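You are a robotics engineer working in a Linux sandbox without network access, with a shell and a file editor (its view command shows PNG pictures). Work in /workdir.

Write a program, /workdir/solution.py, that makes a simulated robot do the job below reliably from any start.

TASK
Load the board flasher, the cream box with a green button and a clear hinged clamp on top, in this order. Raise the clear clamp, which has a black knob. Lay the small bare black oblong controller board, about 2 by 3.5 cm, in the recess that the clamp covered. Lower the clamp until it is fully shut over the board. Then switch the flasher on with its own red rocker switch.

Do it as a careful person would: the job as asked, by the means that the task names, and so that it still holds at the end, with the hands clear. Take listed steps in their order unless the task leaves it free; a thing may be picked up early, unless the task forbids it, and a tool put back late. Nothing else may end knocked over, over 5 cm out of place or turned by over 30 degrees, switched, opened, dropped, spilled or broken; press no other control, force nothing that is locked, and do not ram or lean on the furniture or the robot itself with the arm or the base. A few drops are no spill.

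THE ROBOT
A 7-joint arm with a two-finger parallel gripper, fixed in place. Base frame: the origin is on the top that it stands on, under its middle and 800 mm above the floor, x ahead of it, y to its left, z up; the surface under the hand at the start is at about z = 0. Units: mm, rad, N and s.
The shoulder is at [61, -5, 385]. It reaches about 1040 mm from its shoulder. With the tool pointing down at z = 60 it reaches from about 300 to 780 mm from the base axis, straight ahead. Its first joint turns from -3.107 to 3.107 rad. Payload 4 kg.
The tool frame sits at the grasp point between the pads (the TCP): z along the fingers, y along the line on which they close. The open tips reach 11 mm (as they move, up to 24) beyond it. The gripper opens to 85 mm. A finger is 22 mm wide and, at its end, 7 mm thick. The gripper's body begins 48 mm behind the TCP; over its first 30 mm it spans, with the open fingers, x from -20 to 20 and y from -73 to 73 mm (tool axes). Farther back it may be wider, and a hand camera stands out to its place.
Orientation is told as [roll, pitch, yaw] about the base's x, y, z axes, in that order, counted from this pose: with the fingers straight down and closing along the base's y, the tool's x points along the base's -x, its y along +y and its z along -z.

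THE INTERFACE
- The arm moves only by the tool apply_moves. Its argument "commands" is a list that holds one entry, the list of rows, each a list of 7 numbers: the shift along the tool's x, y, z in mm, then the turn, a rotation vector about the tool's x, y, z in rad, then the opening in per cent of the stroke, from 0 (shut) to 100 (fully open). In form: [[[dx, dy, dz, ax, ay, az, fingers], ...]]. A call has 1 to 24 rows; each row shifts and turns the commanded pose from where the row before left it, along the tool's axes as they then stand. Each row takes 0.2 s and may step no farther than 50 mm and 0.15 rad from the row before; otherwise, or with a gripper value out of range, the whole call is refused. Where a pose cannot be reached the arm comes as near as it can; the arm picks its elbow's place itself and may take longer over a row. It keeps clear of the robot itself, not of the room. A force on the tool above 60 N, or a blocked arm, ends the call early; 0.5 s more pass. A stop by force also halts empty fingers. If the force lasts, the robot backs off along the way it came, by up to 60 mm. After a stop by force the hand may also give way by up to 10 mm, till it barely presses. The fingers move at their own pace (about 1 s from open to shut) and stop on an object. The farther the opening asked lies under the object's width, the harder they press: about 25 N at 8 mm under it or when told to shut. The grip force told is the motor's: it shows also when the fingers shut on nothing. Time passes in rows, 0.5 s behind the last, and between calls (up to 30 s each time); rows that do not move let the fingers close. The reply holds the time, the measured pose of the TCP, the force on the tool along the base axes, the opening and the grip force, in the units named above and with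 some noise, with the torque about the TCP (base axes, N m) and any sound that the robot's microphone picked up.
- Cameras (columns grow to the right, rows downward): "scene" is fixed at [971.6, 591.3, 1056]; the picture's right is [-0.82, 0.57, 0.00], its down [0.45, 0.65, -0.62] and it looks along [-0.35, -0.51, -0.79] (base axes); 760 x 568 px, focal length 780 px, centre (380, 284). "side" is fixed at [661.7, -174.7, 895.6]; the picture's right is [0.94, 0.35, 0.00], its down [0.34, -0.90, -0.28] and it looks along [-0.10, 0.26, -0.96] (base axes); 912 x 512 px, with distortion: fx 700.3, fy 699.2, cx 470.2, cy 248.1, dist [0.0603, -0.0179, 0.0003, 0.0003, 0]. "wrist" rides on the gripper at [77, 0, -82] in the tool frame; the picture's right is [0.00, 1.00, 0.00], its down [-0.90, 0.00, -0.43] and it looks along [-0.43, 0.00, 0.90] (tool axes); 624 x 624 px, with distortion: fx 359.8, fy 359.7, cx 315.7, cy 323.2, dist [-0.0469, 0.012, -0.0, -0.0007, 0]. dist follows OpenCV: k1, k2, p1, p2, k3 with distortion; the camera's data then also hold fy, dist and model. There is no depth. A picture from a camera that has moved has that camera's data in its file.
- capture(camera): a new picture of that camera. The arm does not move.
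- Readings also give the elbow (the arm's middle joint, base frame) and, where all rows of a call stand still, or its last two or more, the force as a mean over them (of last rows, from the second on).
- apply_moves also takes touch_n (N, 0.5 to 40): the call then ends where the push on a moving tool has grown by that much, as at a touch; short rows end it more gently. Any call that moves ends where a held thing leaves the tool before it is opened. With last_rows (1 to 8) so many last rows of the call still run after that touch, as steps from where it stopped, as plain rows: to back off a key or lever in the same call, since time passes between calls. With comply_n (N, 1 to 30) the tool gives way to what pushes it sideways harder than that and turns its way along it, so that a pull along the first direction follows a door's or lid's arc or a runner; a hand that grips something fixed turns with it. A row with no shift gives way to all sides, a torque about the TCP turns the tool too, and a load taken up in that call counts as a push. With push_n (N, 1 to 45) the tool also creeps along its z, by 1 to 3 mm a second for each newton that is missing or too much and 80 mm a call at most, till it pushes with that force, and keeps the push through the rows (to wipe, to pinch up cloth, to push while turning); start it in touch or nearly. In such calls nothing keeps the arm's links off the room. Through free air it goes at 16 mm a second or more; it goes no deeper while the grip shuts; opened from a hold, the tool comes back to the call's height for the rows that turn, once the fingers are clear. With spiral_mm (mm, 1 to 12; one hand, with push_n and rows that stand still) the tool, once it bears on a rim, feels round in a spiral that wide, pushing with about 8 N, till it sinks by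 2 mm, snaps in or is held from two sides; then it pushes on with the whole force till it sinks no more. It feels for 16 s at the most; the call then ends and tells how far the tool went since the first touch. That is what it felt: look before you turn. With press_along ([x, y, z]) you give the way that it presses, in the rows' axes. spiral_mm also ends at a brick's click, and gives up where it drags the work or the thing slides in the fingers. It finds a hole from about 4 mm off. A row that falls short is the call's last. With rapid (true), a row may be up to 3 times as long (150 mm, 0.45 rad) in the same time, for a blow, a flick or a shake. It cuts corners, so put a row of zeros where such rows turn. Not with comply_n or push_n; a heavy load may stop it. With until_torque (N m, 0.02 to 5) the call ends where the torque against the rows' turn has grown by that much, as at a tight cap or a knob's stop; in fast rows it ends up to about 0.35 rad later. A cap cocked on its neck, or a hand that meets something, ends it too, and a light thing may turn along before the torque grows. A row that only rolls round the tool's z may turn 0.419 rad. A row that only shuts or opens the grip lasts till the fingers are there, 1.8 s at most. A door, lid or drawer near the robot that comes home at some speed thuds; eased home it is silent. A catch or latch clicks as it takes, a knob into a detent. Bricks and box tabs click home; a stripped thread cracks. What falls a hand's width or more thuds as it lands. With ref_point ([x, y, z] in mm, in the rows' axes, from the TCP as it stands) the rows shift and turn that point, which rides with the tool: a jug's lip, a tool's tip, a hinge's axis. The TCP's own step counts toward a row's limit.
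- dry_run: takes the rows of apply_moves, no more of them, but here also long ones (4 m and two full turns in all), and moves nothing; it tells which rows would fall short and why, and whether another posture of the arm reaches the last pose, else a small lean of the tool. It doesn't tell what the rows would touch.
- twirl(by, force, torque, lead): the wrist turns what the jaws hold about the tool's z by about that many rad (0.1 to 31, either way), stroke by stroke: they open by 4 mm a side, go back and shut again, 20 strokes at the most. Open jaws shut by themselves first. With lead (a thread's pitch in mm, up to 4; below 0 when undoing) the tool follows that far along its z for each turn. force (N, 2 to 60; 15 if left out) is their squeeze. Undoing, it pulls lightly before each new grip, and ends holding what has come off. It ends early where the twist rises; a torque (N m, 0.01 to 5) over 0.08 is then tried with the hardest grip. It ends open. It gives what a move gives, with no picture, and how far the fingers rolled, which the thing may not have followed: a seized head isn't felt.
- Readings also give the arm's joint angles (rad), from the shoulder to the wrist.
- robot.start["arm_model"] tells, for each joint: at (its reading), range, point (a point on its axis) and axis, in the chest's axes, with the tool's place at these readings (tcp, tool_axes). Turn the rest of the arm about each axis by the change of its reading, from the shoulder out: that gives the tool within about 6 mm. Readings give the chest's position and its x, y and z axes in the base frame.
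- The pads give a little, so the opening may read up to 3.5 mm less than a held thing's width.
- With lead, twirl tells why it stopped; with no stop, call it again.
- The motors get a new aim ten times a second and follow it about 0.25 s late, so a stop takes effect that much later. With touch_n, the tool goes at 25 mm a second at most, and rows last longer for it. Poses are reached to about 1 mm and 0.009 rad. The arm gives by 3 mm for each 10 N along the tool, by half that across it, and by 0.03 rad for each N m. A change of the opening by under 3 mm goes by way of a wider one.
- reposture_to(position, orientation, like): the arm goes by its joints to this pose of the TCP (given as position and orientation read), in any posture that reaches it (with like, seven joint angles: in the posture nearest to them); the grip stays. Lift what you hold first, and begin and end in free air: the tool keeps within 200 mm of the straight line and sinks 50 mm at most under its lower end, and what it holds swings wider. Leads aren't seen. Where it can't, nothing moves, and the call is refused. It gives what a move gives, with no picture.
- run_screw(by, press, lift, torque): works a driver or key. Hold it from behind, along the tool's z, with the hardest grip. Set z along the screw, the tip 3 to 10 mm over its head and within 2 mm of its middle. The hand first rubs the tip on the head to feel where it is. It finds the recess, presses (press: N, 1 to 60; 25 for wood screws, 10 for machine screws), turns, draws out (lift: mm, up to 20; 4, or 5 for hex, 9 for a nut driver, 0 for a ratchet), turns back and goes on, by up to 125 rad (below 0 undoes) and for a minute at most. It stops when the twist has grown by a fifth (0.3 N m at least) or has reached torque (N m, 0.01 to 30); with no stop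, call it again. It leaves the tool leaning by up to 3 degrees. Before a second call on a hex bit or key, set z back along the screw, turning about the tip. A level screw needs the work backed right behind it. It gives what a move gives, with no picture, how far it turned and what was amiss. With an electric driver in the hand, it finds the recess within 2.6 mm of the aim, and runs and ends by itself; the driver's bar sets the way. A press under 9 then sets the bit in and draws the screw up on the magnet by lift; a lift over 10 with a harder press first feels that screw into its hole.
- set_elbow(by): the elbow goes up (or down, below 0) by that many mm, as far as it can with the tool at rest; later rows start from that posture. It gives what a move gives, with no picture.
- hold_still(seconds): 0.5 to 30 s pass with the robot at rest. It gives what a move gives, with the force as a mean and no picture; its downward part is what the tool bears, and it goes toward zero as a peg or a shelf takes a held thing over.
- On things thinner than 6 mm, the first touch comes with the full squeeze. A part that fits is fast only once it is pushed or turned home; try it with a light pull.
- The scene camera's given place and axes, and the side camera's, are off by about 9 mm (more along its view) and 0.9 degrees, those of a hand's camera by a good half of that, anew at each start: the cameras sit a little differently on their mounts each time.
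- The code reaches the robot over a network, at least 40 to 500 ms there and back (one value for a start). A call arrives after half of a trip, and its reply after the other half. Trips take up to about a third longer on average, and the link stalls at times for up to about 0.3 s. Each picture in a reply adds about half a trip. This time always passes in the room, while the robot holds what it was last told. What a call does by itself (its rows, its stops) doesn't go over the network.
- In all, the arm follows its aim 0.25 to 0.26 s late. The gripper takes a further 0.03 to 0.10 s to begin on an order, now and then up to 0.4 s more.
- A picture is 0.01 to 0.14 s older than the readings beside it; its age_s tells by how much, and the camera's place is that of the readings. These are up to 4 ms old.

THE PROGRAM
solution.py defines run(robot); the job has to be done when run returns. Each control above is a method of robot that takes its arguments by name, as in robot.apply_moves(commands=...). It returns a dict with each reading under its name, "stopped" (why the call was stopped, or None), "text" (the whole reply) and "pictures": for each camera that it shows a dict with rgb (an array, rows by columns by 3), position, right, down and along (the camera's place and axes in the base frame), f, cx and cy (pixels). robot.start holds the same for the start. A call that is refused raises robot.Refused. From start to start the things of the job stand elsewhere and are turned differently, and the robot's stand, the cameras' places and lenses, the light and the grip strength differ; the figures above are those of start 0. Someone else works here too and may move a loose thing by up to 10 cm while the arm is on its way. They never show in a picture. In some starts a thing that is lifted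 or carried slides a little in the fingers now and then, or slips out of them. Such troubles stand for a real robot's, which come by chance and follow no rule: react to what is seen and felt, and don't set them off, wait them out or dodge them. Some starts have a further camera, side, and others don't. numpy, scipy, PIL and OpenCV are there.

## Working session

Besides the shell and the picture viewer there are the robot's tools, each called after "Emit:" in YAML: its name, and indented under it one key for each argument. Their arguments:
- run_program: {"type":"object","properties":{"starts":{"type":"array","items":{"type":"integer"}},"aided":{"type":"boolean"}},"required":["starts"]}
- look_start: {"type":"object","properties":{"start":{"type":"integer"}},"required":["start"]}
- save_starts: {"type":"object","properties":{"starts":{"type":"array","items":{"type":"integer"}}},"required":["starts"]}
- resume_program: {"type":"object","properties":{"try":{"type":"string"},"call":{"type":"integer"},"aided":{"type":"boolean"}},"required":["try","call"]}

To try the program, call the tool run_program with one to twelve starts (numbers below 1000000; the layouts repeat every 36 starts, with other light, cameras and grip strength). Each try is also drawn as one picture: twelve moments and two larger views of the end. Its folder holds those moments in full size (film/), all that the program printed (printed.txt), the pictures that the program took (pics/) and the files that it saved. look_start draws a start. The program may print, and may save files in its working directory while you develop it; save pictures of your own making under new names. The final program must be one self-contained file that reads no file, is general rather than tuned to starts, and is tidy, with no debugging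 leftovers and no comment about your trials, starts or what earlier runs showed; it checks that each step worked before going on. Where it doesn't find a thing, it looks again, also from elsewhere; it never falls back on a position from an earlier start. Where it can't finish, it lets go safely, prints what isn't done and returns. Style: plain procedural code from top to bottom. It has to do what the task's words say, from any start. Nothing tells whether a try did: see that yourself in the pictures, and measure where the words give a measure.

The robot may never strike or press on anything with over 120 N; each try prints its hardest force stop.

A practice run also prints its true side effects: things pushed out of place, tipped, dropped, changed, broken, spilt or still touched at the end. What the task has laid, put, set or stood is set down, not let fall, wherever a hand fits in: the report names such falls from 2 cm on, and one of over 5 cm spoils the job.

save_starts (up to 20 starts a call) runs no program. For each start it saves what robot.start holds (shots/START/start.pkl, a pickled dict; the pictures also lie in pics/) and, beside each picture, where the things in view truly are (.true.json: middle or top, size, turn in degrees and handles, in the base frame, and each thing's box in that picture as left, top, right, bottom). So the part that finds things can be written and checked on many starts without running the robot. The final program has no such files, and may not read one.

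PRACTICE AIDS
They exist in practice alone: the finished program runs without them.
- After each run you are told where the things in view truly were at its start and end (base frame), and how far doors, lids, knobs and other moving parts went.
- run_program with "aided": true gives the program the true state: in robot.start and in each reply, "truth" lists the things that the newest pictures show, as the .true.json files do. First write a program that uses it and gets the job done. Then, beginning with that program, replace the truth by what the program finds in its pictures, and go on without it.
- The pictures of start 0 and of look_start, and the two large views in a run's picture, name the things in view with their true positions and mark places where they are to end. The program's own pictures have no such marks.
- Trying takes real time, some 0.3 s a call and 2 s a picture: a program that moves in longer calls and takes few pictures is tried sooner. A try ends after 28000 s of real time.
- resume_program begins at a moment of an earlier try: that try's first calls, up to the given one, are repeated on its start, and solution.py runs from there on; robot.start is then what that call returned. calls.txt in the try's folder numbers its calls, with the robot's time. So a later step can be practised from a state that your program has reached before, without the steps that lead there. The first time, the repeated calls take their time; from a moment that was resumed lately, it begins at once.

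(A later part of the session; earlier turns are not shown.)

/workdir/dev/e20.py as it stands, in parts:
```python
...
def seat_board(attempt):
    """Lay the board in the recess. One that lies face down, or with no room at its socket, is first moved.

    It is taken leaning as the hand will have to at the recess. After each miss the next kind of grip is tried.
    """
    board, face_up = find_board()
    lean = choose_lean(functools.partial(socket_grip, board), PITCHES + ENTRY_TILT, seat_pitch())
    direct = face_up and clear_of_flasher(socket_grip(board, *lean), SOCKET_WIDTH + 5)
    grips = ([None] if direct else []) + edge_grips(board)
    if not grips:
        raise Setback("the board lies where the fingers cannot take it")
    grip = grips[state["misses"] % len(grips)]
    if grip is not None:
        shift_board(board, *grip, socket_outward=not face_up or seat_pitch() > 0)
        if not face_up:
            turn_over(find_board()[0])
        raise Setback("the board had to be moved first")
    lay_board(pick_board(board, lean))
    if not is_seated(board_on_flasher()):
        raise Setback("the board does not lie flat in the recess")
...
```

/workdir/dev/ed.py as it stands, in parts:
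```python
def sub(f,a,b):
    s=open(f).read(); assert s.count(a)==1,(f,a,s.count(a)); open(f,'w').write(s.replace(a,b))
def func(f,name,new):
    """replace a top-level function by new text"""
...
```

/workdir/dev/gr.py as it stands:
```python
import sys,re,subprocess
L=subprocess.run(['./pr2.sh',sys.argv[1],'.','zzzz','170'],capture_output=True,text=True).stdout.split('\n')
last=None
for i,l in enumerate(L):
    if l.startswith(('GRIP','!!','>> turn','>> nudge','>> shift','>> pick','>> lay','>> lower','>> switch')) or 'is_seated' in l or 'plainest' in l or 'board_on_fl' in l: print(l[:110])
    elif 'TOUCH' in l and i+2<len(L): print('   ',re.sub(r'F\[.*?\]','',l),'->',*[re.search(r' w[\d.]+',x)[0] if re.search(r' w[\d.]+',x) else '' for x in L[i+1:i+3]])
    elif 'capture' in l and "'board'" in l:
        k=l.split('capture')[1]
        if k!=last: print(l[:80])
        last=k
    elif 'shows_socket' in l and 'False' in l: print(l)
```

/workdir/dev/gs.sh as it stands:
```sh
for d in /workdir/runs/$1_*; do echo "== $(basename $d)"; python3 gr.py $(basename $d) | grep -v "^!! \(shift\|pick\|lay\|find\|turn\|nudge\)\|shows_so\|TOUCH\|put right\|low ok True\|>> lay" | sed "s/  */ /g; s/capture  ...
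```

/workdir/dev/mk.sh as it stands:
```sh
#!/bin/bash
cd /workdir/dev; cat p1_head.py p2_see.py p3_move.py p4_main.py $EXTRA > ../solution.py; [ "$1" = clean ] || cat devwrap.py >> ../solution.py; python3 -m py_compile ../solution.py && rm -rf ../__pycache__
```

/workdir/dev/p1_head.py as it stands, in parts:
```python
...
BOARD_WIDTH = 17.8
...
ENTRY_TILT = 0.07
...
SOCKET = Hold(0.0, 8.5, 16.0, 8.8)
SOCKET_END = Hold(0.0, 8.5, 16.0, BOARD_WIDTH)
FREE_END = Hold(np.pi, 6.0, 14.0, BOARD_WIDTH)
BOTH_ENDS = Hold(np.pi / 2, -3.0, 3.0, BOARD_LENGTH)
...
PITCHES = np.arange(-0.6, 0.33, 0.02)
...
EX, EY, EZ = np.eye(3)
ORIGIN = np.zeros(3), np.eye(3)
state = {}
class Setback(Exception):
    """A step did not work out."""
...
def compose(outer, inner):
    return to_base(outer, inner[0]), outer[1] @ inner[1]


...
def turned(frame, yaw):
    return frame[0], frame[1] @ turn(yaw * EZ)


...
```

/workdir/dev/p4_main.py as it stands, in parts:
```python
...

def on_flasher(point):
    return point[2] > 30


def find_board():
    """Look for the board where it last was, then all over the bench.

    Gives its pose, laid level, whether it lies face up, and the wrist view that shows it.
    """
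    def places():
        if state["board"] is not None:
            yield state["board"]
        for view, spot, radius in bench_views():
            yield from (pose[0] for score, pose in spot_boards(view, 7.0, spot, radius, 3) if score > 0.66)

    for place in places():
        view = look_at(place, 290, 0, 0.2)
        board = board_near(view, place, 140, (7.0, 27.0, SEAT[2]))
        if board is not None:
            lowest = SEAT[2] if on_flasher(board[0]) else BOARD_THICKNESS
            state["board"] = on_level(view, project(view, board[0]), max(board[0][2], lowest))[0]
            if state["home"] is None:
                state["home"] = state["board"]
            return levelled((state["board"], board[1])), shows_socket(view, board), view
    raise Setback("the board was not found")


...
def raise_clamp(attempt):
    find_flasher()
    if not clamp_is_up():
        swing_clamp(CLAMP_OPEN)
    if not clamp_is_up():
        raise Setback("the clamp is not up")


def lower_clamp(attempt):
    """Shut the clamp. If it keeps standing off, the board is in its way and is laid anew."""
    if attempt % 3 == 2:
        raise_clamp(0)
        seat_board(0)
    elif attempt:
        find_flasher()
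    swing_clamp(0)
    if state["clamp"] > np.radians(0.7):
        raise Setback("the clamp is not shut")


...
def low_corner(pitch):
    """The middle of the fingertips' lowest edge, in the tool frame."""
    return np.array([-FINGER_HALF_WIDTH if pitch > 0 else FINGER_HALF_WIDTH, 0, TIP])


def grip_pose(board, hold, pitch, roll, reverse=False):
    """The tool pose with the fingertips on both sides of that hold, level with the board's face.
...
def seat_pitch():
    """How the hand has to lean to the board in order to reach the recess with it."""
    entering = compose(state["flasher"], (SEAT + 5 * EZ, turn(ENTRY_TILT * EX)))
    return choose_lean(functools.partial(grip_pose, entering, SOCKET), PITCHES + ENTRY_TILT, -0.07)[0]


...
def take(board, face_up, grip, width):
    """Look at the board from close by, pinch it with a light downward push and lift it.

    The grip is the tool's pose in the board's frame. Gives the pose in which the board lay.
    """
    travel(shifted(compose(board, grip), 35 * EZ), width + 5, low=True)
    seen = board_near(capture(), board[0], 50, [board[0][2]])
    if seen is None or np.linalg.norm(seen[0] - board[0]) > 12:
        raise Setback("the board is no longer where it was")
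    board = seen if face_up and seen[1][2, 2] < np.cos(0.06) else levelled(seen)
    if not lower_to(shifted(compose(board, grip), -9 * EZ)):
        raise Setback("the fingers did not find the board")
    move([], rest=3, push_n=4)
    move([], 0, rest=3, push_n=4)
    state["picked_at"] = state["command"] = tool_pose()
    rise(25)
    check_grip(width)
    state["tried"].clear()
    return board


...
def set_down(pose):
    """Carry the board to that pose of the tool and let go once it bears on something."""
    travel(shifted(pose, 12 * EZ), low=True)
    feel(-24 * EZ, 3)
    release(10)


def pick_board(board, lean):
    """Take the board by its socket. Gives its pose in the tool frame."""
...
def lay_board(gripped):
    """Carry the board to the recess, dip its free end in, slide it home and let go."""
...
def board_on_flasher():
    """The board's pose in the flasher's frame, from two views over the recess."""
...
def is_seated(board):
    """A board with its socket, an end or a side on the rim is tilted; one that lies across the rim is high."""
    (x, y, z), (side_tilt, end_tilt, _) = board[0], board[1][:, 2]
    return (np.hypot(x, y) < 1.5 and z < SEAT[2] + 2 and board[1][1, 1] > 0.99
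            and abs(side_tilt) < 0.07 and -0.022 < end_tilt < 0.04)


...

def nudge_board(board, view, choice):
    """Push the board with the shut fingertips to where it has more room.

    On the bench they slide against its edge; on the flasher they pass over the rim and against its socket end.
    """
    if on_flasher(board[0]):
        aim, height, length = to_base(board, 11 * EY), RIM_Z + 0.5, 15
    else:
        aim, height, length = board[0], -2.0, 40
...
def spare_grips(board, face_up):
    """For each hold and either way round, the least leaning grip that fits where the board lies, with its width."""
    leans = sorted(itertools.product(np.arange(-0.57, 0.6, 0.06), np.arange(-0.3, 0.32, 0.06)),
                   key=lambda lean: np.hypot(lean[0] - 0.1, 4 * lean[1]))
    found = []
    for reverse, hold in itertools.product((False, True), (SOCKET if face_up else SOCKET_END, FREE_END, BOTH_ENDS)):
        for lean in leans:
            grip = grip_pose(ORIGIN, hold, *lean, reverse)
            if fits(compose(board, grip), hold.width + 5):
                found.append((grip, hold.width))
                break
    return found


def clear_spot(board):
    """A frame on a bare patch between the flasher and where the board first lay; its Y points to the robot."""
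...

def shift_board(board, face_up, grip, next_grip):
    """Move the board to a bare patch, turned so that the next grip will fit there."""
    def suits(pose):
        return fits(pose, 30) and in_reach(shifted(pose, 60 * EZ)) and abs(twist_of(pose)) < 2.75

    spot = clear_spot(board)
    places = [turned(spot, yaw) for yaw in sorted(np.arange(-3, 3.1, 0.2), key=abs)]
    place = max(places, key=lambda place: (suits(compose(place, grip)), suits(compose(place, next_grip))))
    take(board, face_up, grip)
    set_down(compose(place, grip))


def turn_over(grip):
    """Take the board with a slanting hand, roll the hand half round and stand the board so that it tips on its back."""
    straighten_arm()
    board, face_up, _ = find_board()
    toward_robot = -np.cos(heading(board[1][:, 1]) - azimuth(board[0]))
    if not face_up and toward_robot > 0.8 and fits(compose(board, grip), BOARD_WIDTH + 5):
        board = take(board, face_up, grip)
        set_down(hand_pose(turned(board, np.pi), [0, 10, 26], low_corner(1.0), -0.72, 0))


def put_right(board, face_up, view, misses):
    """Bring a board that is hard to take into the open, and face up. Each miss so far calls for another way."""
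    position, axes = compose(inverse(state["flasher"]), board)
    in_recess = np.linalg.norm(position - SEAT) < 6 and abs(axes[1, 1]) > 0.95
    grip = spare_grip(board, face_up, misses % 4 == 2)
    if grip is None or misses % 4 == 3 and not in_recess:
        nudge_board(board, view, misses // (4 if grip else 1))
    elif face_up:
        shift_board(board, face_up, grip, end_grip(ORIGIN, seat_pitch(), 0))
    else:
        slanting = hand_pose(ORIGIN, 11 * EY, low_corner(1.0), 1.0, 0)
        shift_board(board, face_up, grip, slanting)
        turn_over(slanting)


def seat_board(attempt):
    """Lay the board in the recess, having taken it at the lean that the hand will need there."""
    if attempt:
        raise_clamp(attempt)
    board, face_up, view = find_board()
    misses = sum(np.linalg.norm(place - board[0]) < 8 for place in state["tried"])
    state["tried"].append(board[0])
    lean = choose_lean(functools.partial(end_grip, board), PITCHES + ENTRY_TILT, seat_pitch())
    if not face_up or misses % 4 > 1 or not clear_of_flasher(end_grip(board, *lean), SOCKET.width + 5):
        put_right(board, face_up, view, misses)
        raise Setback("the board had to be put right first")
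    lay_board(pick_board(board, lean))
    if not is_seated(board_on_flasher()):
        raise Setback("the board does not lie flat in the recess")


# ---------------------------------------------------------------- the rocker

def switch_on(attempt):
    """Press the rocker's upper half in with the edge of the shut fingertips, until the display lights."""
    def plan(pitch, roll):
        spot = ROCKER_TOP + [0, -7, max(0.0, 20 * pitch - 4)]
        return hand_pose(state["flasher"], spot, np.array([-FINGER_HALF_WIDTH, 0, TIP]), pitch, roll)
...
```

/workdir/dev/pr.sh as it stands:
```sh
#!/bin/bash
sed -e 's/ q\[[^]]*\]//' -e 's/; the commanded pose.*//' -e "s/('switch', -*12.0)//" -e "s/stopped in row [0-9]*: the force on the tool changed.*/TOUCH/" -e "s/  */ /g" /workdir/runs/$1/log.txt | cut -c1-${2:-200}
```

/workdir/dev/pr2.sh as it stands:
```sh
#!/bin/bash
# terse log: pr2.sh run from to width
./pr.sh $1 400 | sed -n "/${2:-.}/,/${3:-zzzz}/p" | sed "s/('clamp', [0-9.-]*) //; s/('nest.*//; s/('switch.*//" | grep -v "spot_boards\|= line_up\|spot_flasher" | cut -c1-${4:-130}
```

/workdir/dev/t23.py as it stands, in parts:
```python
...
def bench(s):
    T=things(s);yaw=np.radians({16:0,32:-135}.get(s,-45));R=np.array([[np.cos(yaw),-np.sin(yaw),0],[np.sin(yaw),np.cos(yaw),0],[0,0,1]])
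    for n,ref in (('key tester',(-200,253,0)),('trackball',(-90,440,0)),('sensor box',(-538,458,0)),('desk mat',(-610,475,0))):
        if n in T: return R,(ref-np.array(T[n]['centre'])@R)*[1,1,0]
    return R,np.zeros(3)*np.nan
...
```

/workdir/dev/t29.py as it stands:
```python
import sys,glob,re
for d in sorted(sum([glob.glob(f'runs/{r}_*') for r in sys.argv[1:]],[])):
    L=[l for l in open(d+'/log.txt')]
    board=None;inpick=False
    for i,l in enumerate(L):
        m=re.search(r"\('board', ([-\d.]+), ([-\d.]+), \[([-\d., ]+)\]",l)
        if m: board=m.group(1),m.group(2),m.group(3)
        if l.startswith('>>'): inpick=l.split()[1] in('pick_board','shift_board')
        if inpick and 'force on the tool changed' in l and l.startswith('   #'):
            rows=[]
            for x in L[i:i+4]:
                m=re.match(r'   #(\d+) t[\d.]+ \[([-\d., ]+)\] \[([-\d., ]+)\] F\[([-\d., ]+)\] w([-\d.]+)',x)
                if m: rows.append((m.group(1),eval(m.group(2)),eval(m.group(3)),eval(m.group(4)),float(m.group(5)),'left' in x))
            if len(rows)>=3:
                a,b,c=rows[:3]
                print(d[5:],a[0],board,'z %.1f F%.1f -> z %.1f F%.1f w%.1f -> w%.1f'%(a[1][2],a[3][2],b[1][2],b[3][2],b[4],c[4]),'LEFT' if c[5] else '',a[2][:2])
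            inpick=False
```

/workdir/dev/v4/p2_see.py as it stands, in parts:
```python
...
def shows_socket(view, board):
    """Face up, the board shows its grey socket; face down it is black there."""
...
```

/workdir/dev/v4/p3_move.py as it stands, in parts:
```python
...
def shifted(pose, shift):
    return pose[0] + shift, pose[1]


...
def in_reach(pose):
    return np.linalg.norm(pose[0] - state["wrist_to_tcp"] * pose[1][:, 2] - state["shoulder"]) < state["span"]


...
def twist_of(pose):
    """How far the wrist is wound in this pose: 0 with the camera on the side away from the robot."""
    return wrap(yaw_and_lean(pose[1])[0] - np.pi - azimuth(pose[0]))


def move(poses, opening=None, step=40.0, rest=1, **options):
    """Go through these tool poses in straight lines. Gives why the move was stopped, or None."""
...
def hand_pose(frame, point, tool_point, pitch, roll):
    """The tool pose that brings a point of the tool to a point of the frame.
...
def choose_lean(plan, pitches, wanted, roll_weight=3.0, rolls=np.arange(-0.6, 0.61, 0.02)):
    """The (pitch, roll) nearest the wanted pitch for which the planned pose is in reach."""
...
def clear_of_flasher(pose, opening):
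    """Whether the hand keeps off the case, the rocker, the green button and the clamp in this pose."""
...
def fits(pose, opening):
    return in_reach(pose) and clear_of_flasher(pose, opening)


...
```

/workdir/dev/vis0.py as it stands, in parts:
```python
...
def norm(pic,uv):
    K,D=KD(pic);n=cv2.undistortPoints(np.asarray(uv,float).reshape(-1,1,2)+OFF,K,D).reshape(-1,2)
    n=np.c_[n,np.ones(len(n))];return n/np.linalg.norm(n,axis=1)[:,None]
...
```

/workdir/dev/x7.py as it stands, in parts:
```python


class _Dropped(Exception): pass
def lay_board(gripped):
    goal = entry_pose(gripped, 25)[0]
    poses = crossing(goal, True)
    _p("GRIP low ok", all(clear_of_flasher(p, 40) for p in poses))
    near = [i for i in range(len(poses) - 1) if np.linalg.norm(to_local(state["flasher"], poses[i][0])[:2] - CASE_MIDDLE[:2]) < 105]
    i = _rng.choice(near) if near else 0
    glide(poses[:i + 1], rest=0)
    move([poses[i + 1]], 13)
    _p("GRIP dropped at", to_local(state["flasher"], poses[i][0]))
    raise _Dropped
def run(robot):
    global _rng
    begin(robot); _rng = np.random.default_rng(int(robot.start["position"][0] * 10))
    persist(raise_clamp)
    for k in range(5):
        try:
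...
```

```bash
cd /workdir/dev; python3 - <<'E'
exec(open('ed.py').read())
f='p4_main.py'
func(f,'room_at','');func(f,'nudge_board','');func(f,'on_flasher','')
sub(f,"SEAT[2] if on_flasher(board[0]) else","SEAT[2] if board[0][2] > 30 else")
sub(f,'''all over the bench.

    Gives its pose, laid level, whether it lies face up, and the wrist view that shows it.
    """''','''all over the bench. Gives its level pose and whether it is face up."""''')
sub(f,"shows_socket(view, board), view","shows_socket(view, board)")
sub(f,'''    move([], rest=3, push_n=4)
    move([], 0, rest=3, push_n=4)
''','''    for opening in (width + 5, 0):
        move([], opening, rest=3, push_n=4, press_along=(-EZ @ state["command"][1]).tolist())
''')
sub(f,"for reverse, hold in itertools.product((False, True), (SOCKET if face_up else SOCKET_END, FREE_END, BOTH_ENDS)):",
      "for hold, reverse in itertools.product((SOCKET if face_up else SOCKET_END, FREE_END, BOTH_ENDS), (False, True)):")
func(f,'shift_board','''def shift_board(board, face_up, grip, width, next_grip):
    """Move the board to a bare patch, turned so that the next grip will fit there."""
    def suits(pose):
        return fits(pose, width + 12) and in_reach(shifted(pose, 60 * EZ)) and abs(twist_of(pose)) < 2.75

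    spot = clear_spot(board)
    places = [turned(spot, yaw) for yaw in sorted(np.arange(-3, 3.1, 0.2), key=abs)]
    place = max(places, key=lambda place: (suits(compose(place, grip)), suits(compose(place, next_grip))))
    take(board, face_up, grip, width)
    set_down(compose(place, grip))
''')
sub(f,"board, face_up, _ = find_board()","board, face_up = find_board()")
sub(f,"board = take(board, face_up, grip)\n        set_down(hand","board = take(board, face_up, grip, BOARD_WIDTH)\n        set_down(hand")
func(f,'put_right','''def put_right(board, face_up, grip, width):
    """Bring a board that is hard to take into the open, and face up."""
    if face_up:
        shift_board(board, face_up, grip, width, grip_pose(ORIGIN, SOCKET, seat_pitch(), 0))
    else:
        slanting = hand_pose(ORIGIN, 11 * EY, low_corner(1.0), 1.0, 0)
        shift_board(board, face_up, grip, width, slanting)
        turn_over(slanting)
''')
func(f,'seat_board','''def seat_board(attempt):
    """Lay the board in the recess, having taken it at the lean that the hand will need there.

    A board that lies face down or in a tight place, or that keeps being missed, is put right first.
    """
    if attempt:
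        raise_clamp(attempt)
    board, face_up = find_board()
    misses = sum(np.linalg.norm(place - board[0]) < 8 for place in state["tried"])
    state["tried"].append(board[0])
    lean = choose_lean(functools.partial(grip_pose, board, SOCKET), PITCHES + ENTRY_TILT, seat_pitch())
    if not face_up or misses % 6 > 1 or not clear_of_flasher(grip_pose(board, SOCKET, *lean), SOCKET.width + 5):
        grips = spare_grips(board, face_up)
        if grips:
            put_right(board, face_up, *grips[misses % len(grips)])
            raise Setback("the board had to be put right first")
    if not face_up:
        raise Setback("the board lies face down where the fingers cannot get at it")
    lay_board(pick_board(board, lean))
    if not is_seated(board_on_flasher()):
        raise Setback("the board does not lie flat in the recess")
''')
E
awk 'length>120{print FILENAME": "FNR}' p?_*.py; EXTRA=x7.py ./mk.sh
```

```text
p3_move.py: 202
p4_main.py: 269
```

Emit:
run_program:
  starts: [21,3,8]
  aided: true

```text
start 21: the program ran to its end; ended at 659 s after 275 calls; force stops 0; side effects: none; picture: runs/023_start21/film.png
truly, at the start (base frame, mm): flasher clamp middle [719.0, 8.0, 57.0], turned to -0.0 degrees (shut 0.0, open 105.0); controller board middle [499.0, -21.0, 7.0], turned -138.0 degrees; flasher nest top [719.0, 7.0, 45.0], turned 1.0 degrees; flasher switch middle [696.0, -67.0, 25.0], turned to -12.0 degrees (shut -12.0, open 12.0); cable middle [530.0, 88.0, 6.0], turned to -0.0 degrees (shut -55.0, open 55.0); white ribbon cable middle [548.0, 71.0, 6.0], turned -45.0 degrees; cable middle [512.0, 105.0, 6.0], turned to -0.0 degrees (shut -55.0, open 55.0); cable middle [566.0, 54.0, 6.0], turned to 0.0 degrees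 (shut -55.0, open 55.0); cable middle [503.0, 126.0, 5.0], turned to -0.0 degrees (shut -55.0, open 55.0); cable middle [572.0, 128.0, 6.0], turned to -0.0 degrees (shut -55.0, open 55.0); white ribbon cable middle [588.0, 110.0, 6.0], turned -45.0 degrees; cable middle [524.0, 145.0, 5.0], turned to -0.0 degrees (shut -55.0, open 55.0); rainbow ribbon cable middle [480.0, 108.0, 5.0], turned -45.0 degrees; cable middle [554.0, 146.0, 6.0], turned to -0.0 degrees (shut -55.0, open 55.0); cable middle [486.0, 46.0, 6.0], turned to -0.0 degrees (shut -55.0, open 55.0); white ribbon cable middle [503.0, 28.0, 6.0], turned -45.0 degrees
truly, at the end (base frame, mm): flasher clamp middle [725.0, 56.0, 95.0], turned to 105.0 degrees (shut 0.0, open 105.0); controller board middle [696.0, -4.0, 47.0], turned 55.0 degrees; flasher nest top [728.0, 3.0, 45.0], turned 2.0 degrees; flasher switch middle [706.0, -71.0, 25.0], turned to -12.0 degrees (shut -12.0, open 12.0); board flasher middle [748.0, -1.0, 31.0], turned 2.0 degrees; flash button middle [783.0, -15.0, 47.0], slid to -0.0 (shut 0.0, open 3.0); cable middle [606.0, 92.0, 6.0], turned to 0.0 degrees (shut -55.0, open 55.0); cable middle [566.0, 54.0, 6.0], turned to 0.0 degrees (shut -55.0, open 55.0); white ribbon cable middle [588.0, 110.0, 6.0], turned -45.0 degrees; white ribbon cable middle [548.0, 71.0, 6.0], turned -45.0 degrees; keycap puller middle [651.0, -149.0, 8.0], turned -37.0 degrees; cable middle [521.0, 10.0, 6.0], turned to 0.0 degrees (shut -55.0, open 55.0); cable middle [572.0, 128.0, 6.0], turned to -0.0 degrees (shut -55.0, open 55.0); bag of audio jacks middle [647.0, 175.0, 8.0], turned -45.0 degrees; cable middle [530.0, 88.0, 6.0], turned to -0.0 degrees (shut -55.0, open 55.0); white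 ribbon cable middle [503.0, 28.0, 6.0], turned -45.0 degrees
truly, parts that move: flasher clamp turns from 0 (shut) to 105 (open) degrees: -0 at the start, -0 to 105 on the way, 105 at the end; flasher switch turns from -12 (shut) to 12 (open) degrees: -12 at the start, -12 to -12 on the way, -12 at the end; cable turns from -55 (shut) to 55 (open) degrees: -0 at the start, -0 to -0 on the way, -0 at the end; cable turns from -55 (shut) to 55 (open) degrees: -0 at the start, -0 to -0 on the way, -0 at the end; cable turns from -55 (shut) to 55 (open) degrees: 0 at the start, 0 to 0 on the way, 0 at the end; cable turns from -55 (shut) to 55 (open) degrees: -0 at the start, -0 to -0 on the way, -0 at the end; cable turns from -55 (shut) to 55 (open) degrees: -0 at the start, -0 to -0 on the way, -0 at the end; cable turns from -55 (shut) to 55 (open) degrees: -0 at the start, -0 to -0 on the way, -0 at the end

start 3: the program ran to its end; ended at 667 s after 302 calls; force stops 0; side effects: controller board was let fall 2 cm into its place; picture: runs/023_start3/film.png
truly, at the start (base frame, mm): flasher clamp middle [793.0, -4.0, 57.0], turned to -0.0 degrees (shut 0.0, open 105.0); controller board middle [480.0, 55.0, 9.0], turned -45.0 degrees; flasher nest top [794.0, -4.0, 45.0], turned 76.0 degrees; flasher switch middle [859.0, -46.0, 25.0], turned to -12.0 degrees (shut -12.0, open 12.0); test key a middle [526.0, -206.0, 44.0], slid to -0.0 (shut 0.0, open 4.0); test key s middle [546.0, -226.0, 44.0], slid to -0.0 (shut 0.0, open 4.0); test key d middle [566.0, -246.0, 44.0], slid to -0.0 (shut 0.0, open 4.0); cross screwdriver middle [502.0, -148.0, 15.0], turned 43.0 degrees; key tester switch middle [503.0, -221.0, 21.0],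 turned to -12.0 degrees (shut -12.0, open 12.0); test key f middle [586.0, -266.0, 44.0], slid to -0.0 (shut 0.0, open 4.0); key tester middle [575.0, -217.0, 20.0], turned -45.0 degrees; block battery middle [626.0, -215.0, 31.0], turned -45.0 degrees; keycap puller middle [651.0, -149.0, 8.0], turned -37.0 degrees; cable middle [521.0, 10.0, 6.0], turned to 0.0 degrees (shut -55.0, open 55.0); wrapped base plate middle [381.0, -41.0, 9.0], turned -45.0 degrees; white ribbon cable middle [503.0, 28.0, 6.0], turned -45.0 degrees
truly, at the end (base frame, mm): flasher clamp middle [751.0, 8.0, 97.0], turned to 92.1 degrees (shut 0.0, open 105.0); controller board middle [787.0, -13.0, 50.0], turned 12.0 degrees; flasher nest top [794.0, -3.0, 45.0], turned 76.0 degrees; flasher switch middle [858.0, -45.0, 25.0], turned to -12.0 degrees (shut -12.0, open 12.0); flash button middle [827.0, 45.0, 47.0], slid to -0.0 (shut 0.0, open 3.0); board flasher middle [804.0, 15.0, 31.0], turned 76.0 degrees; label printer switch middle [883.0, -138.0, 31.0], turned to -12.0 degrees (shut -12.0, open 12.0); board flasher cord middle [859.0, 135.0, 17.0]; trackball middle [785.0, -162.0, 21.0], turned -45.0 degrees; label printer lid middle [982.0, -92.0, 82.0], turned to -0.0 degrees (shut 0.0, open 105.0); ball rest ring middle [785.0, -162.0, 4.0], turned -45.0 degrees; label printer middle [953.0, -122.0, 39.0], turned -45.0 degrees; print button middle [949.0, -168.0, 80.0], slid to -0.0 (shut 0.0, open 3.0); keycap puller middle [651.0, -149.0, 8.0], turned -37.0 degrees; cable middle [606.0, 92.0, 6.0], turned to 0.0 degrees (shut -55.0, open 55.0); bag of audio jacks middle [647.0, 175.0, 8.0], turned -45.0 degrees
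truly, parts that move: flasher clamp turns from 0 (shut) to 105 (open) degrees: -0 at the start, -0 to 104.4 on the way, 92.1 at the end; flasher switch turns from -12 (shut) to 12 (open) degrees: -12 at the start, -12 to -12 on the way, -12 at the end; test key a slides from 0 (shut) to 4 (open) mm: -0 at the start, -0 to -0 on the way, -0 at the end; test key s slides from 0 (shut) to 4 (open) mm: -0 at the start, -0 to -0 on the way, -0 at the end; test key d slides from 0 (shut) to 4 (open) mm: -0 at the start, -0 to -0 on the way, -0 at the end; key tester switch turns from -12 (shut) to 12 (open) degrees: -12 at the start, -12 to -12 on the way, -12 at the end; test key f slides from 0 (shut) to 4 (open) mm: -0 at the start, -0 to -0 on the way, -0 at the end; cable turns from -55 (shut) to 55 (open) degrees: 0 at the start, 0 to 0 on the way, 0 at the end

start 8: the program ran to its end; ended at 1236 s after 463 calls; force stops 0; side effects: none; picture: runs/023_start8/film.png
truly, at the start (base frame, mm): flasher clamp middle [842.0, 87.0, 57.0], turned to -0.0 degrees (shut 0.0, open 105.0); controller board middle [547.0, -71.0, 7.0], turned 128.0 degrees; flasher nest top [842.0, 86.0, 45.0], turned -31.0 degrees; flasher switch middle [783.0, 36.0, 25.0], turned to -12.0 degrees (shut -12.0, open 12.0); wrapped holder board middle [487.0, 211.0, 7.0], turned -45.0 degrees; desk mat middle [477.0, 194.0, 3.0], turned -45.0 degrees; sensor chip middle [498.0, 140.0, 12.0], turned -50.0 degrees; sensor lens middle [514.0, 153.0, 12.0], turned -51.0 degrees; bag of rubber pads middle [426.0, 164.0, 7.0], turned -45.0 degrees; sensor box lid middle [558.0, 165.0, 18.0], turned to 160.1 degrees (shut 0.0, open 182.0); bag with audio cable middle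 [359.0, 257.0, 11.0], turned -45.0 degrees; sensor box middle [516.0, 131.0, 9.0], turned -51.0 degrees; flattened mat sleeve middle [413.0, 154.0, 0.0], turned -45.0 degrees; round sensor board middle [524.0, 123.0, 11.0], turned -51.0 degrees; bag of screws middle [545.0, 276.0, 9.0], turned -45.0 degrees; controller box lid middle [477.0, 100.0, 8.0], turned to 180.3 degrees (shut 0.0, open 182.0)
truly, at the end (base frame, mm): flasher clamp middle [868.0, 130.0, 96.0], turned to 101.9 degrees (shut 0.0, open 105.0); controller board middle [836.0, 74.0, 52.0], turned -16.0 degrees; flasher nest top [842.0, 87.0, 45.0], turned -31.0 degrees; flasher switch middle [783.0, 37.0, 25.0], turned to -12.0 degrees (shut -12.0, open 12.0); flash button middle [879.0, 41.0, 47.0], slid to -0.0 (shut 0.0, open 3.0); board flasher middle [857.0, 72.0, 31.0], turned -31.0 degrees; board flasher plug middle [1037.0, 146.0, 88.0], turned -45.0 degrees; board flasher cord middle [962.0, 176.0, 10.0]; bag of audio jacks middle [682.0, 139.0, 8.0], turned -45.0 degrees; cable middle [641.0, 57.0, 6.0], turned to 0.0 degrees (shut -55.0, open 55.0); label printer lid middle [1018.0, -128.0, 82.0], turned to -0.0 degrees (shut 0.0, open 105.0); white ribbon cable middle [624.0, 75.0, 6.0], turned -45.0 degrees; cable middle [607.0, 93.0, 6.0], turned to -0.0 degrees (shut -55.0, open 55.0); bag of diodes middle [635.0, 189.0, 9.0], turned -45.0 degrees; label printer switch middle [919.0, -173.0, 31.0], turned to -12.0 degrees (shut -12.0, open 12.0); cable middle [602.0, 18.0, 6.0], turned to 0.0 degrees (shut -55.0, open 55.0)
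truly, parts that move: flasher clamp turns from 0 (shut) to 105 (open) degrees: -0 at the start, -0 to 101.9 on the way, 101.9 at the end; flasher switch turns from -12 (shut) to 12 (open) degrees: -12 at the start, -12 to -12 on the way, -12 at the end; sensor box lid turns from 0 (shut) to 182 (open) degrees: 160.1 at the start, 160.1 to 160.1 on the way, 160.1 at the end; controller box lid turns from 0 (shut) to 182 (open) degrees: 180.3 at the start, 180.3 to 180.3 on the way, 180.3 at the end; flash button slides from 0 (shut) to 3 (open) mm: -0 at the start, -0 to -0 on the way, -0 at the end; cable turns from -55 (shut) to 55 (open) degrees: 0 at the start, 0 to 0 on the way, 0 at the end; cable turns from -55 (shut) to 55 (open) degrees: -0 at the start, -0 to -0 on the way, -0 at the end; cable turns from -55 (shut) to 55 (open) degrees: -0 at the start, -0 to -0 on the way, -0 at the end
```

```bash
cd /workdir/dev; bash gs.sh 023 | cut -c1-1500; cd ..; python3 dev/t29.py 023 | head -0
```

```text
== 023_start21
 #1  -138, 0, [499, -21, 7] ;>> pick_board; #42  -137, 0, [496, -21, 30] ;
GRIP dropped at [-35.46 7.55 99.51]; #49  44, 8, [688, 3, 49] ;>> shift_board;!! seat_board the board is not in the fingers; #70  43, 8, [687, 5, 49] ;>> shift_board;!! seat_board the board is not in the fingers; #97  45, 8, [689, 6, 49] ;>> shift_board;!! seat_board the board is not in the fingers; #119  55, 2, [686, 1, 47] ;>> pick_board;!! seat_board the board is no longer where it was;>> pick_board;!! seat_board the board is no longer where it was;>> pick_board;!! seat_board the board is no longer where it was;>> pick_board;!! seat_board the board is no longer where it was;>> shift_board;!! seat_board the board is not in the fingers;>> shift_board;!! seat_board stopped in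 row 3: the held thing left the tool; #216  58, 2, [700, -11, 47] ;>> shift_board;!! seat_board the board is not in the fingers;>> shift_board;!! seat_board stopped in row 3: the held thing left the tool; #264  55, 2, [696, -4, 47] ;>> pick_board;!! seat_board the board is no longer where it was;
GRIP gave up;
== 023_start3
 #1  -45, 0, [480, 55, 9] ;>> pick_board; #43  -45, 1, [480, 55, 32] ;
GRIP dropped at [-22.23 4.01 99.94]; #50  90, 0, [785, -40, 47] ;>> pick_board; #60  90, 0, [784, -40, 69] ;
GRIP dropped at [-25.37 6.71 99.94]; #67  59, 10, [783, -22, 50] ;>> pick_board; #75  59, 8, [783, -23, 72] ;
GRIP dropped at [-7.18 7.14 99.94]; #82  118, 0, [787, -11, 50] ;>> shift_board;!! seat_board the board is not in the fingers; #100  133, 0, [781, -10, 50] ;>> shift_board;!! seat_board the board is not in the fingers; #126  136, 0, [776, -3, 50] ;>> shift_board;!! seat_board the board is not in the fingers; #156  137, 0, [784, 6, 50] ;>> shift_board;!! seat_board stopped in row 2: the held thing left the tool; #180  133, 0, [787, 2, 50] ;>> shift_board;!! seat_board stopped in row 3: the held thing left the tool; #206  128, 0, [792, -3, 50] ;>> shift_board; #233  128, 0, [649, 17, 2] ;>> pick_board; #250  128, 0, [648, 17, 25] ;
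GRIP dropped at [-32.36 1.56 99.77]; #257  56, 0, [786, -19, 50] ;>> shift_board; #280  115, 0, [649, 16, 2] ;>> pick_board; #298  115, 0, [648, 16, 25] ;
GRIP dropped at [-32.25 0.35 99.82];
== 023_start8
 #1  128, 0, [547, -71, 7] ;>> pick_board; #39  128, 0, [547, -71, 31] ;
GRIP dropped at [-12.99 -12.91 100.48]; #46  -8, 0, [822, 83, 50] ;>> pick_board;!! seat_board the board is not in the fingers; #65  -8, 12, [820, 84, 50] ;>> pick_board; #80  -8, 15, [821, 84, 73] ;
GRIP dropped at [-20.78 -0.65 100.71]; #86  38, 7, [819, 102, 49] ;>> shift_board; #89  33, 7, [819, 104, 48] ;!! seat_board the board is not in the fingers; #106  53, 8, [812, 103, 48] ;>> pick_board;!! seat_board the board is not in the fingers; #124  169, 173, [773, 78, 1] ;!! seat_board the board lies face down where the fingers cannot get at it;!! seat_board the board lies face down where the fingers cannot get at it;!! seat_board the board lies face down where the fingers cannot get at it;!! seat_board the board lies face down where the fingers cannot get at it;!! seat_board the board lies face down where the fingers cannot get at it;>> shift_board;!! seat_board the board is not in the fingers; #221  173, 173, [755, 76, 1] ;>> shift_board;>> turn_over; #247  -92, 173, [714, -29, 1] ; #266  90, 0, [712, -29, 2] ;>> pick_board; #280  89, 0, [713, -28, 25] ;
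GRIP dropped at [ -6.33 -7.99 100.16]; #287  -16, 16, [836, 74, 52] ;>> pick_board;!! seat_board the board is no longer where it was;>> pick_board;!! seat_board the board is no longer where it was;>> shift_board;!! seat_board the arm fell short;>> shift_board;!! seat_board the board is no longer where it was;>> shift_board;!! seat_board the arm fell short;>> shift_board;!! seat_board the arm fell short;>> pick_board;!! seat_board the board is no longer where it was;>> pick_board;!! seat_board the board is no longer where it was;>> shift_board;!! seat_board the arm fell short;>> shift_board;!! seat_board the board is no longer where it was;>> shift_board;!! seat_board the arm fell short;>> shift_board;!! seat_board the board is no longer where it was;
GRIP gave up;Exception ignored on flushing sys.stdout:
BrokenPipeError: [Errno 32] Broken pipe
```

```bash
cd /workdir/dev; cat > rl.sh <<'E'
#!/bin/bash
# recovery log: rl.sh run from to
./pr2.sh $1 "#$2 " "#$3 " 150 | awk '/>> (raise_clamp|let_go)/{skip=1} />> find_board/{skip=0} !skip' | grep -v "fit_flasher\|clamp_angle\|seat_pitch\|w8[45]\.\|>> find\|shows_socket True\|>> seat\|!! \(shift\|pick\)" | sed 's/ t[0-9.]* / /'
E
chmod +x rl.sh; ./rl.sh 023_start21 49 216; grep -m1 "'nest'" ../runs/023_start21/log.txt | sed "s/.*('nest/nest/"
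```

```text
 #49 capture ('board', 44.0, 8, [688.0, 3.0, 49.0], [44.0, 53.0]) 
 = fit_board ([687.42 2.6 46.4 ] rpy [-3.5 -5.5 43.5] 0.904)
>> shift_board
 #53 capture ('board', 44.0, 8, [688.0, 3.0, 49.0], [44.0, 53.0]) 
 #54 [678.4, 13.3, 107.0] [-0.002, -0.213, 2.323] F[0.3, -0.17, 0.05] w13.6 
 #55 capture ('board', 44.0, 8, [688.0, 3.0, 49.0], [44.0, 53.0]) 
 = fit_board ([687.93 2.88 48.06] rpy [-5.1 -4.9 43.8] 0.870)
 #56 [677.3, 13.5, 81.8] [-0.084, -0.12, 2.337] F[-0.18, -0.31, -0.28] w13.6 
 #57 [676.0, 14.0, 81.9] [-0.084, -0.12, 2.346] F[-0.06, -0.07, -0.05] w13.6 
 #58 [674.3, 13.2, 83.0] [-0.084, -0.12, 2.346] F[0.01, -0.03, 0.11] w13.6 
 #59 [674.1, 12.9, 72.0] [-0.084, -0.12, 2.346] F[0.5, 0.0, 0.9] w13.6 TOUCH
 #60 [674.4, 13.3, 71.7] [-0.085, -0.119, 2.346] F[-0.82, -0.91, 2.84] w14.4 
 #61 [674.6, 13.3, 71.8] [-0.087, -0.12, 2.346] F[-1.7, -0.47, 3.89] w13.7 
 #62 [673.2, 14.6, 95.8] [-0.086, -0.122, 2.346] F[-0.1, 0.0, 1.8] w13.7 
!! seat_board the board is not in the fingers
 #77 capture ('board', 43.0, 8, [687.0, 5.0, 49.0], [44.0, 53.0]) 
 = fit_board ([687.29 4.38 44.71] rpy [-1.1 -6.2 42.3] 0.903)
>> shift_board
 #80 capture ('board', 43.0, 8, [687.0, 5.0, 49.0], [44.0, 53.0]) 
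 #81 [677.5, 16.1, 107.2] [-0.003, 0.213, -0.836] F[0.16, 0.17, -0.06] w13.7 
 #82 capture ('board', 43.0, 8, [687.0, 5.0, 49.0], [44.0, 53.0]) 
 = fit_board ([688.49 3.91 47.01] rpy [-6.5 -9.2 44. ] 0.888)
 #83 [673.6, 15.8, 80.9] [0.162, 0.094, -0.784] F[0.04, -0.03, -0.4] w13.7 
 #84 [673.6, 13.9, 80.5] [0.162, 0.094, -0.784] F[0.22, 0.02, 0.18] w13.7 
 #85 [673.9, 12.4, 71.6] [0.162, 0.094, -0.784] F[-0.7, 0.1, 1.0] w13.9 TOUCH
 #86 [674.9, 12.6, 71.3] [0.162, 0.094, -0.784] F[-1.82, 0.01, 4.0] w13.9 
 #87 [675.1, 12.5, 71.3] [0.162, 0.092, -0.786] F[-1.72, -0.35, 3.95] w13.9 
 #88 [674.8, 12.7, 92.4] [0.162, 0.092, -0.786] F[0.0, 1.0, -0.1] w13.9 
!! seat_board the board is not in the fingers
 #103 capture ('board', 45.0, 8, [689.0, 6.0, 49.0], [44.0, 53.0]) 
 = fit_board ([688.29 5.29 42.43] rpy [ 0.9 -5.4 44. ] 0.894)
>> shift_board
 #106 capture ('board', 45.0, 8, [689.0, 6.0, 49.0], [44.0, 53.0]) 
 #107 [693.4, 2.0, 104.9] [0.0, 0.091, -0.803] F[0.09, 0.14, 0.04] w22.8 
 #108 [693.5, 1.9, 105.2] [0.0, 0.091, -0.803] F[0.15, -0.06, 0.02] w22.8 
 #109 capture ('board', 45.0, 8, [689.0, 6.0, 49.0], [44.0, 53.0]) 
 = fit_board ([689.51 5.37 47.85] rpy [-5.4 -7. 45.5] 0.876)
 #110 [688.7, -0.3, 82.5] [0.126, -0.001, -0.777] F[0.05, -0.12, -0.3] w22.8 
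 #111 [689.7, 0.4, 83.6] [0.126, -0.001, -0.777] F[0.36, -0.14, 0.12] w22.8 
 #112 [690.7, 1.1, 70.7] [0.122, -0.009, -0.777] F[0.2, -0.4, 0.9] w22.8 TOUCH
 #113 [690.8, 1.2, 70.7] [0.12, -0.009, -0.777] F[-1.1, -0.53, 3.38] w23.3 
 #114 [689.9, 1.8, 71.5] [0.118, -0.009, -0.777] F[-1.0, 1.14, 4.57] w0.0 stopped in row 2: the held thing left the tool
 #115 [689.4, 2.0, 96.5] [0.121, -0.009, -0.777] F[-0.3, -0.4, -0.7] w0.0 
!! seat_board the board is not in the fingers
 #126 capture ('board', 55.0, 2, [686.0, 1.0, 47.0], [44.0, 50.0]) 
 = fit_board ([678.08 0.71 20.21] rpy [ 6. -18.9 52.2] 0.813)
>> pick_board
 #127 [664.8, 10.3, 81.8] [0.0, -0.069, 2.483] F[-0.01, 0.26, -0.55] w13.7 
 #128 [663.2, 10.7, 79.4] [0.0, -0.069, 2.483] F[-0.1, 0.39, -0.26] w13.7 
 #129 [664.2, 12.3, 79.0] [0.0, -0.069, 2.483] F[0.08, 0.16, -0.01] w13.7 
 #130 capture ('board', 55.0, 2, [686.0, 1.0, 47.0], [44.0, 50.0]) 
 = fit_board ([678.74 7.31 22.95] rpy [-6.5 0.1 54.5] 0.634)
!! seat_board the board is no longer where it was
 #141 capture ('board', 55.0, 2, [686.0, 1.0, 47.0], [44.0, 50.0]) 
 = fit_board ([679.72 0.59 19.25] rpy [ 6.1 -21.1 52.2] 0.816)
>> pick_board
 #142 [665.3, 12.8, 78.7] [0.003, -0.069, 2.482] F[0.13, 0.16, -0.45] w13.6 
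 #143 capture ('board', 55.0, 2, [686.0, 1.0, 47.0], [44.0, 50.0]) 
 = fit_board ([678.07 7.65 22.04] rpy [-6.6 0.6 54.9] 0.646)
!! seat_board the board is no longer where it was
 #154 capture ('board', 55.0, 2, [686.0, 1.0, 47.0], [44.0, 50.0]) 
 = fit_board ([679.48 0.58 19.01] rpy [ 6.9 -20.7 51.9] 0.808)
>> pick_board
 #155 [664.8, 9.5, 75.4] [0.004, -0.068, 2.478] F[-0.08, -0.24, -0.33] w13.5 
 #156 [665.3, 11.0, 77.8] [0.004, -0.068, 2.478] F[0.3, 0.03, 0.24] w13.5 
 #157 capture ('board', 55.0, 2, [686.0, 1.0, 47.0], [44.0, 50.0]) 
 = fit_board ([679.63 6.69 25.47] rpy [-6.8 0.1 54.9] 0.648)
!! seat_board the board is no longer where it was
 #168 capture ('board', 55.0, 2, [686.0, 1.0, 47.0], [44.0, 50.0]) 
 = fit_board ([679.23 0.75 19.29] rpy [ 6.7 -20.4 51.9] 0.817)
>> pick_board
 #169 [665.0, 12.2, 79.5] [0.002, -0.065, 2.478] F[0.21, 0.29, -0.39] w13.4 
 #170 capture ('board', 55.0, 2, [686.0, 1.0, 47.0], [44.0, 50.0]) 
 = fit_board ([678.29 7.64 21.82] rpy [-6.9 -2.6 54.6] 0.633)
!! seat_board the board is no longer where it was
 #181 capture ('board', 55.0, 2, [686.0, 1.0, 47.0], [44.0, 50.0]) 
 = fit_board ([685.6 0.76 43.59] rpy [ 6.4 -0.5 54.1] 0.865)
>> shift_board
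 #183 capture ('board', 55.0, 2, [686.0, 1.0, 47.0], [44.0, 50.0]) 
 #184 [698.3, -9.0, 105.2] [0.0, 0.091, 2.517] F[0.37, -0.13, 0.17] w22.3 
 #185 capture ('board', 55.0, 2, [686.0, 1.0, 47.0], [44.0, 50.0]) 
 = fit_board ([685.56 0.8 45.78] rpy [ 1.9 2.6 55.1] 0.839)
 #186 [697.8, -7.5, 80.6] [0.001, 0.089, 2.534] F[0.19, 0.25, -0.24] w22.3 
 #187 [698.3, -7.1, 72.8] [0.001, 0.089, 2.534] F[-0.3, -0.5, 1.6] w22.3 TOUCH
 #188 [698.3, -7.3, 72.7] [-0.002, 0.091, 2.534] F[-0.07, 0.39, 2.45] w22.3 
 #189 [698.1, -7.0, 72.1] [-0.003, 0.091, 2.534] F[0.61, 1.02, 3.41] w0.0 
 #190 [698.4, -7.4, 93.6] [-0.002, 0.091, 2.534] F[0.9, -0.1, 0.4] w0.0 
!! seat_board the board is not in the fingers
 #201 capture ('board', 55.0, 2, [686.0, 1.0, 47.0], [44.0, 50.0]) 
 = fit_board ([684.93 0.73 43.5 ] rpy [ 3.8 1.2 54.7] 0.867)
>> shift_board
 #204 capture ('board', 55.0, 2, [686.0, 1.0, 47.0], [44.0, 50.0]) 
 #205 [687.1, 4.7, 108.9] [0.0, 0.087, -2.192] F[-0.06, 0.21, -0.34] w38.0 
 #206 [689.3, 5.0, 108.0] [0.0, 0.087, -2.184] F[0.12, 0.23, -0.27] w38.0 
 #207 capture ('board', 55.0, 2, [686.0, 1.0, 47.0], [44.0, 50.0]) 
 = fit_board ([685.94 0.42 46.05] rpy [ 2.7 0.8 54.5] 0.845)
 #208 [689.5, 4.4, 80.8] [0.0, 0.087, -2.184] F[-0.29, 0.05, -0.17] w38.0 
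 #209 [690.7, 4.1, 71.8] [0.0, 0.087, -2.184] F[-0.3, 1.1, 0.6] w38.0 TOUCH
 #210 [691.2, 3.7, 71.5] [0.005, 0.087, -2.183] F[-1.16, 0.03, 3.72] w38.3 
 #211 [689.6, 5.9, 72.6] [-0.007, 0.089, -2.182] F[-2.56, 1.91, 3.76] w7.2 
 #212 [691.7, 3.3, 97.1] [0.003, 0.093, -2.189] F[-0.3, -0.1, -0.5] w0.2 stopped in row 3: the held thing left the tool
!! seat_board stopped in row 3: the held thing left the tool
nest', [719.0, 7.0, 45.0], 1.0) ('switch', -12.0)
```

```bash
cd /workdir/dev; ./rl.sh 023_start3 82 226 | awk '/capture/{if($0~/board/){k=$0;sub(/#[0-9]+/,"",k); if(k==last)next; last=k}}1' | grep -v "w[0-9.]* $" ; echo; ./rl.sh 023_start3 82 226 | grep -A3 TOUCH | grep -v "^--"
```

```text
 #82 capture ('board', 118.0, 0, [787.0, -11.0, 50.0], [48.0, 53.0]) 
 = fit_board ([786.6 -11.27 48.87] rpy [ 0.1 3.4 118.5] 0.908)
>> shift_board
 = fit_board ([788.41 -10.86 48.28] rpy [ -0.5 -1. 118.6] 0.893)
 #92 [801.9, -2.0, 75.8] [0.0, -0.091, 0.497] F[-0.9, 0.5, 0.4] w22.9 TOUCH
!! seat_board the board is not in the fingers
 #107 capture ('board', 133.0, 0, [781.0, -10.0, 50.0], [48.0, 53.0]) 
 = fit_board ([780.68 -9.3 50.63] rpy [ -1.4 1.1 133. ] 0.921)
>> shift_board
 = fit_board ([781.88 -7.86 48.28] rpy [ -0.4 -0.9 133.4] 0.867)
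 #117 [777.9, -22.5, 74.9] [0.318, -0.314, 0.653] F[0.4, 0.3, 1.7] w13.9 TOUCH
 #119 [777.9, -23.8, 75.5] [0.314, -0.316, 0.654] F[-0.2, -0.6, 0.6] w0.0 stopped in row 1: the held thing left the tool
!! seat_board the board is not in the fingers
 #133 capture ('board', 136.0, 0, [776.0, -3.0, 50.0], [48.0, 53.0]) 
 = fit_board ([775.5 -2.67 49.71] rpy [ -2. 1.5 135.9] 0.921)
>> shift_board
 = fit_board ([776.28 -3.52 49.19] rpy [ 1.2 -0.3 136. ] 0.896)
 #143 [781.7, -9.9, 71.0] [-0.002, -0.03, -0.77] F[-0.5, 0.1, 1.7] w37.9 TOUCH
!! seat_board the board is not in the fingers
 #162 capture ('board', 137.0, 0, [784.0, 6.0, 50.0], [48.0, 53.0]) 
 = fit_board ([783.01 6.41 47.49] rpy [ -0.2 2.3 137.5] 0.906)
>> shift_board
 = fit_board ([784.54 6.41 49.46] rpy [ 0.5 -1.1 137.6] 0.889)
 #171 [796.5, 20.0, 71.1] [-0.063, -0.028, 0.833] F[-1.0, 0.3, 0.7] w22.6 TOUCH
 #174 [796.6, 20.9, 79.4] [-0.059, -0.029, 0.832] F[0.3, 1.0, 1.4] w0.0 stopped in row 2: the held thing left the tool
!! seat_board stopped in row 2: the held thing left the tool
 #187 capture ('board', 133.0, 0, [787.0, 2.0, 50.0], [48.0, 53.0]) 
 = fit_board ([785.83 2.88 48.95] rpy [ -0.1 1.4 133.1] 0.910)
>> shift_board
 = fit_board ([786.21 2.28 49.91] rpy [ -0.3 0.4 133. ] 0.896)
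 #198 [796.5, 12.3, 73.6] [0.061, 0.094, -2.384] F[-0.5, -0.1, 1.2] w22.7 TOUCH
 #201 [796.0, 11.7, 80.6] [0.061, 0.094, -2.384] F[-1.1, -0.1, 0.1] w0.0 stopped in row 3: the held thing left the tool
!! seat_board stopped in row 3: the held thing left the tool
 #213 capture ('board', 128.0, 0, [792.0, -3.0, 50.0], [48.0, 53.0]) 
 = fit_board ([791.07 -2.86 49.28] rpy [ -0.1 2.5 128.4] 0.915)
>> shift_board
 = fit_board ([791.33 -3.04 49.91] rpy [ -0.2 1. 128.4] 0.907)
 #220 [802.4, 6.0, 72.8] [0.0, 0.087, -2.47] F[0.1, -0.1, 0.3] w23.3 TOUCH
 #226 [659.9, 25.5, 25.1] [0.002, 0.087, -2.505] F[0.1, -0.3, 1.7] w17.7 TOUCH

 #92 [801.9, -2.0, 75.8] [0.0, -0.091, 0.497] F[-0.9, 0.5, 0.4] w22.9 TOUCH
 #93 [802.0, -2.4, 75.6] [-0.002, -0.091, 0.497] F[-2.22, -0.16, 3.53] w22.9 
 #94 [802.1, -1.9, 72.3] [-0.002, -0.093, 0.497] F[0.35, 0.83, 1.85] w0.0 
 #95 [803.3, -4.5, 94.4] [-0.002, -0.093, 0.497] F[0.1, 0.9, 0.6] w0.0 
 #117 [777.9, -22.5, 74.9] [0.318, -0.314, 0.653] F[0.4, 0.3, 1.7] w13.9 TOUCH
 #118 [778.4, -22.4, 74.4] [0.316, -0.316, 0.655] F[0.21, -0.23, 2.5] w13.9 
 #119 [777.9, -23.8, 75.5] [0.314, -0.316, 0.654] F[-0.2, -0.6, 0.6] w0.0 stopped in row 1: the held thing left the tool
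 #120 [777.7, -22.9, 100.8] [0.314, -0.318, 0.654] F[-0.1, -0.5, 0.1] w0.0 
 #143 [781.7, -9.9, 71.0] [-0.002, -0.03, -0.77] F[-0.5, 0.1, 1.7] w37.9 TOUCH
 #144 [782.2, -9.7, 70.8] [0.004, -0.03, -0.766] F[-1.23, 0.07, 2.82] w37.9 
 #145 [782.9, -12.1, 73.9] [0.005, -0.033, -0.768] F[0.32, -1.95, 4.41] w6.8 
 #146 [781.6, -9.4, 95.8] [0.004, -0.029, -0.768] F[0.1, -0.8, 0.1] w6.8 
 #171 [796.5, 20.0, 71.1] [-0.063, -0.028, 0.833] F[-1.0, 0.3, 0.7] w22.6 TOUCH
 #172 [796.8, 19.7, 71.0] [-0.066, -0.028, 0.832] F[-0.8, 0.17, 3.26] w22.6 
 #173 [796.4, 22.2, 73.5] [-0.056, -0.028, 0.832] F[-0.3, 2.27, 4.37] w0.0 
 #174 [796.6, 20.9, 79.4] [-0.059, -0.029, 0.832] F[0.3, 1.0, 1.4] w0.0 stopped in row 2: the held thing left the tool
 #198 [796.5, 12.3, 73.6] [0.061, 0.094, -2.384] F[-0.5, -0.1, 1.2] w22.7 TOUCH
 #199 [796.1, 12.3, 73.5] [0.061, 0.094, -2.384] F[-0.89, -0.64, 3.05] w22.7 
 #200 [796.6, 14.0, 74.2] [0.061, 0.096, -2.382] F[-0.18, 0.6, 3.74] w0.0 
 #201 [796.0, 11.7, 80.6] [0.061, 0.094, -2.384] F[-1.1, -0.1, 0.1] w0.0 stopped in row 3: the held thing left the tool
 #220 [802.4, 6.0, 72.8] [0.0, 0.087, -2.47] F[0.1, -0.1, 0.3] w23.3 TOUCH
 #221 [802.6, 5.9, 72.7] [0.0, 0.087, -2.47] F[-1.11, -0.02, 2.73] w23.3 
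 #222 [802.4, 6.8, 73.0] [-0.004, 0.096, -2.47] F[0.42, 0.49, 3.97] w17.7 
 #223 [802.1, 6.5, 95.8] [-0.004, 0.094, -2.47] F[1.0, -0.2, 0.7] w17.7 
 #226 [659.9, 25.5, 25.1] [0.002, 0.087, -2.505] F[0.1, -0.3, 1.7] w17.7 TOUCH
```

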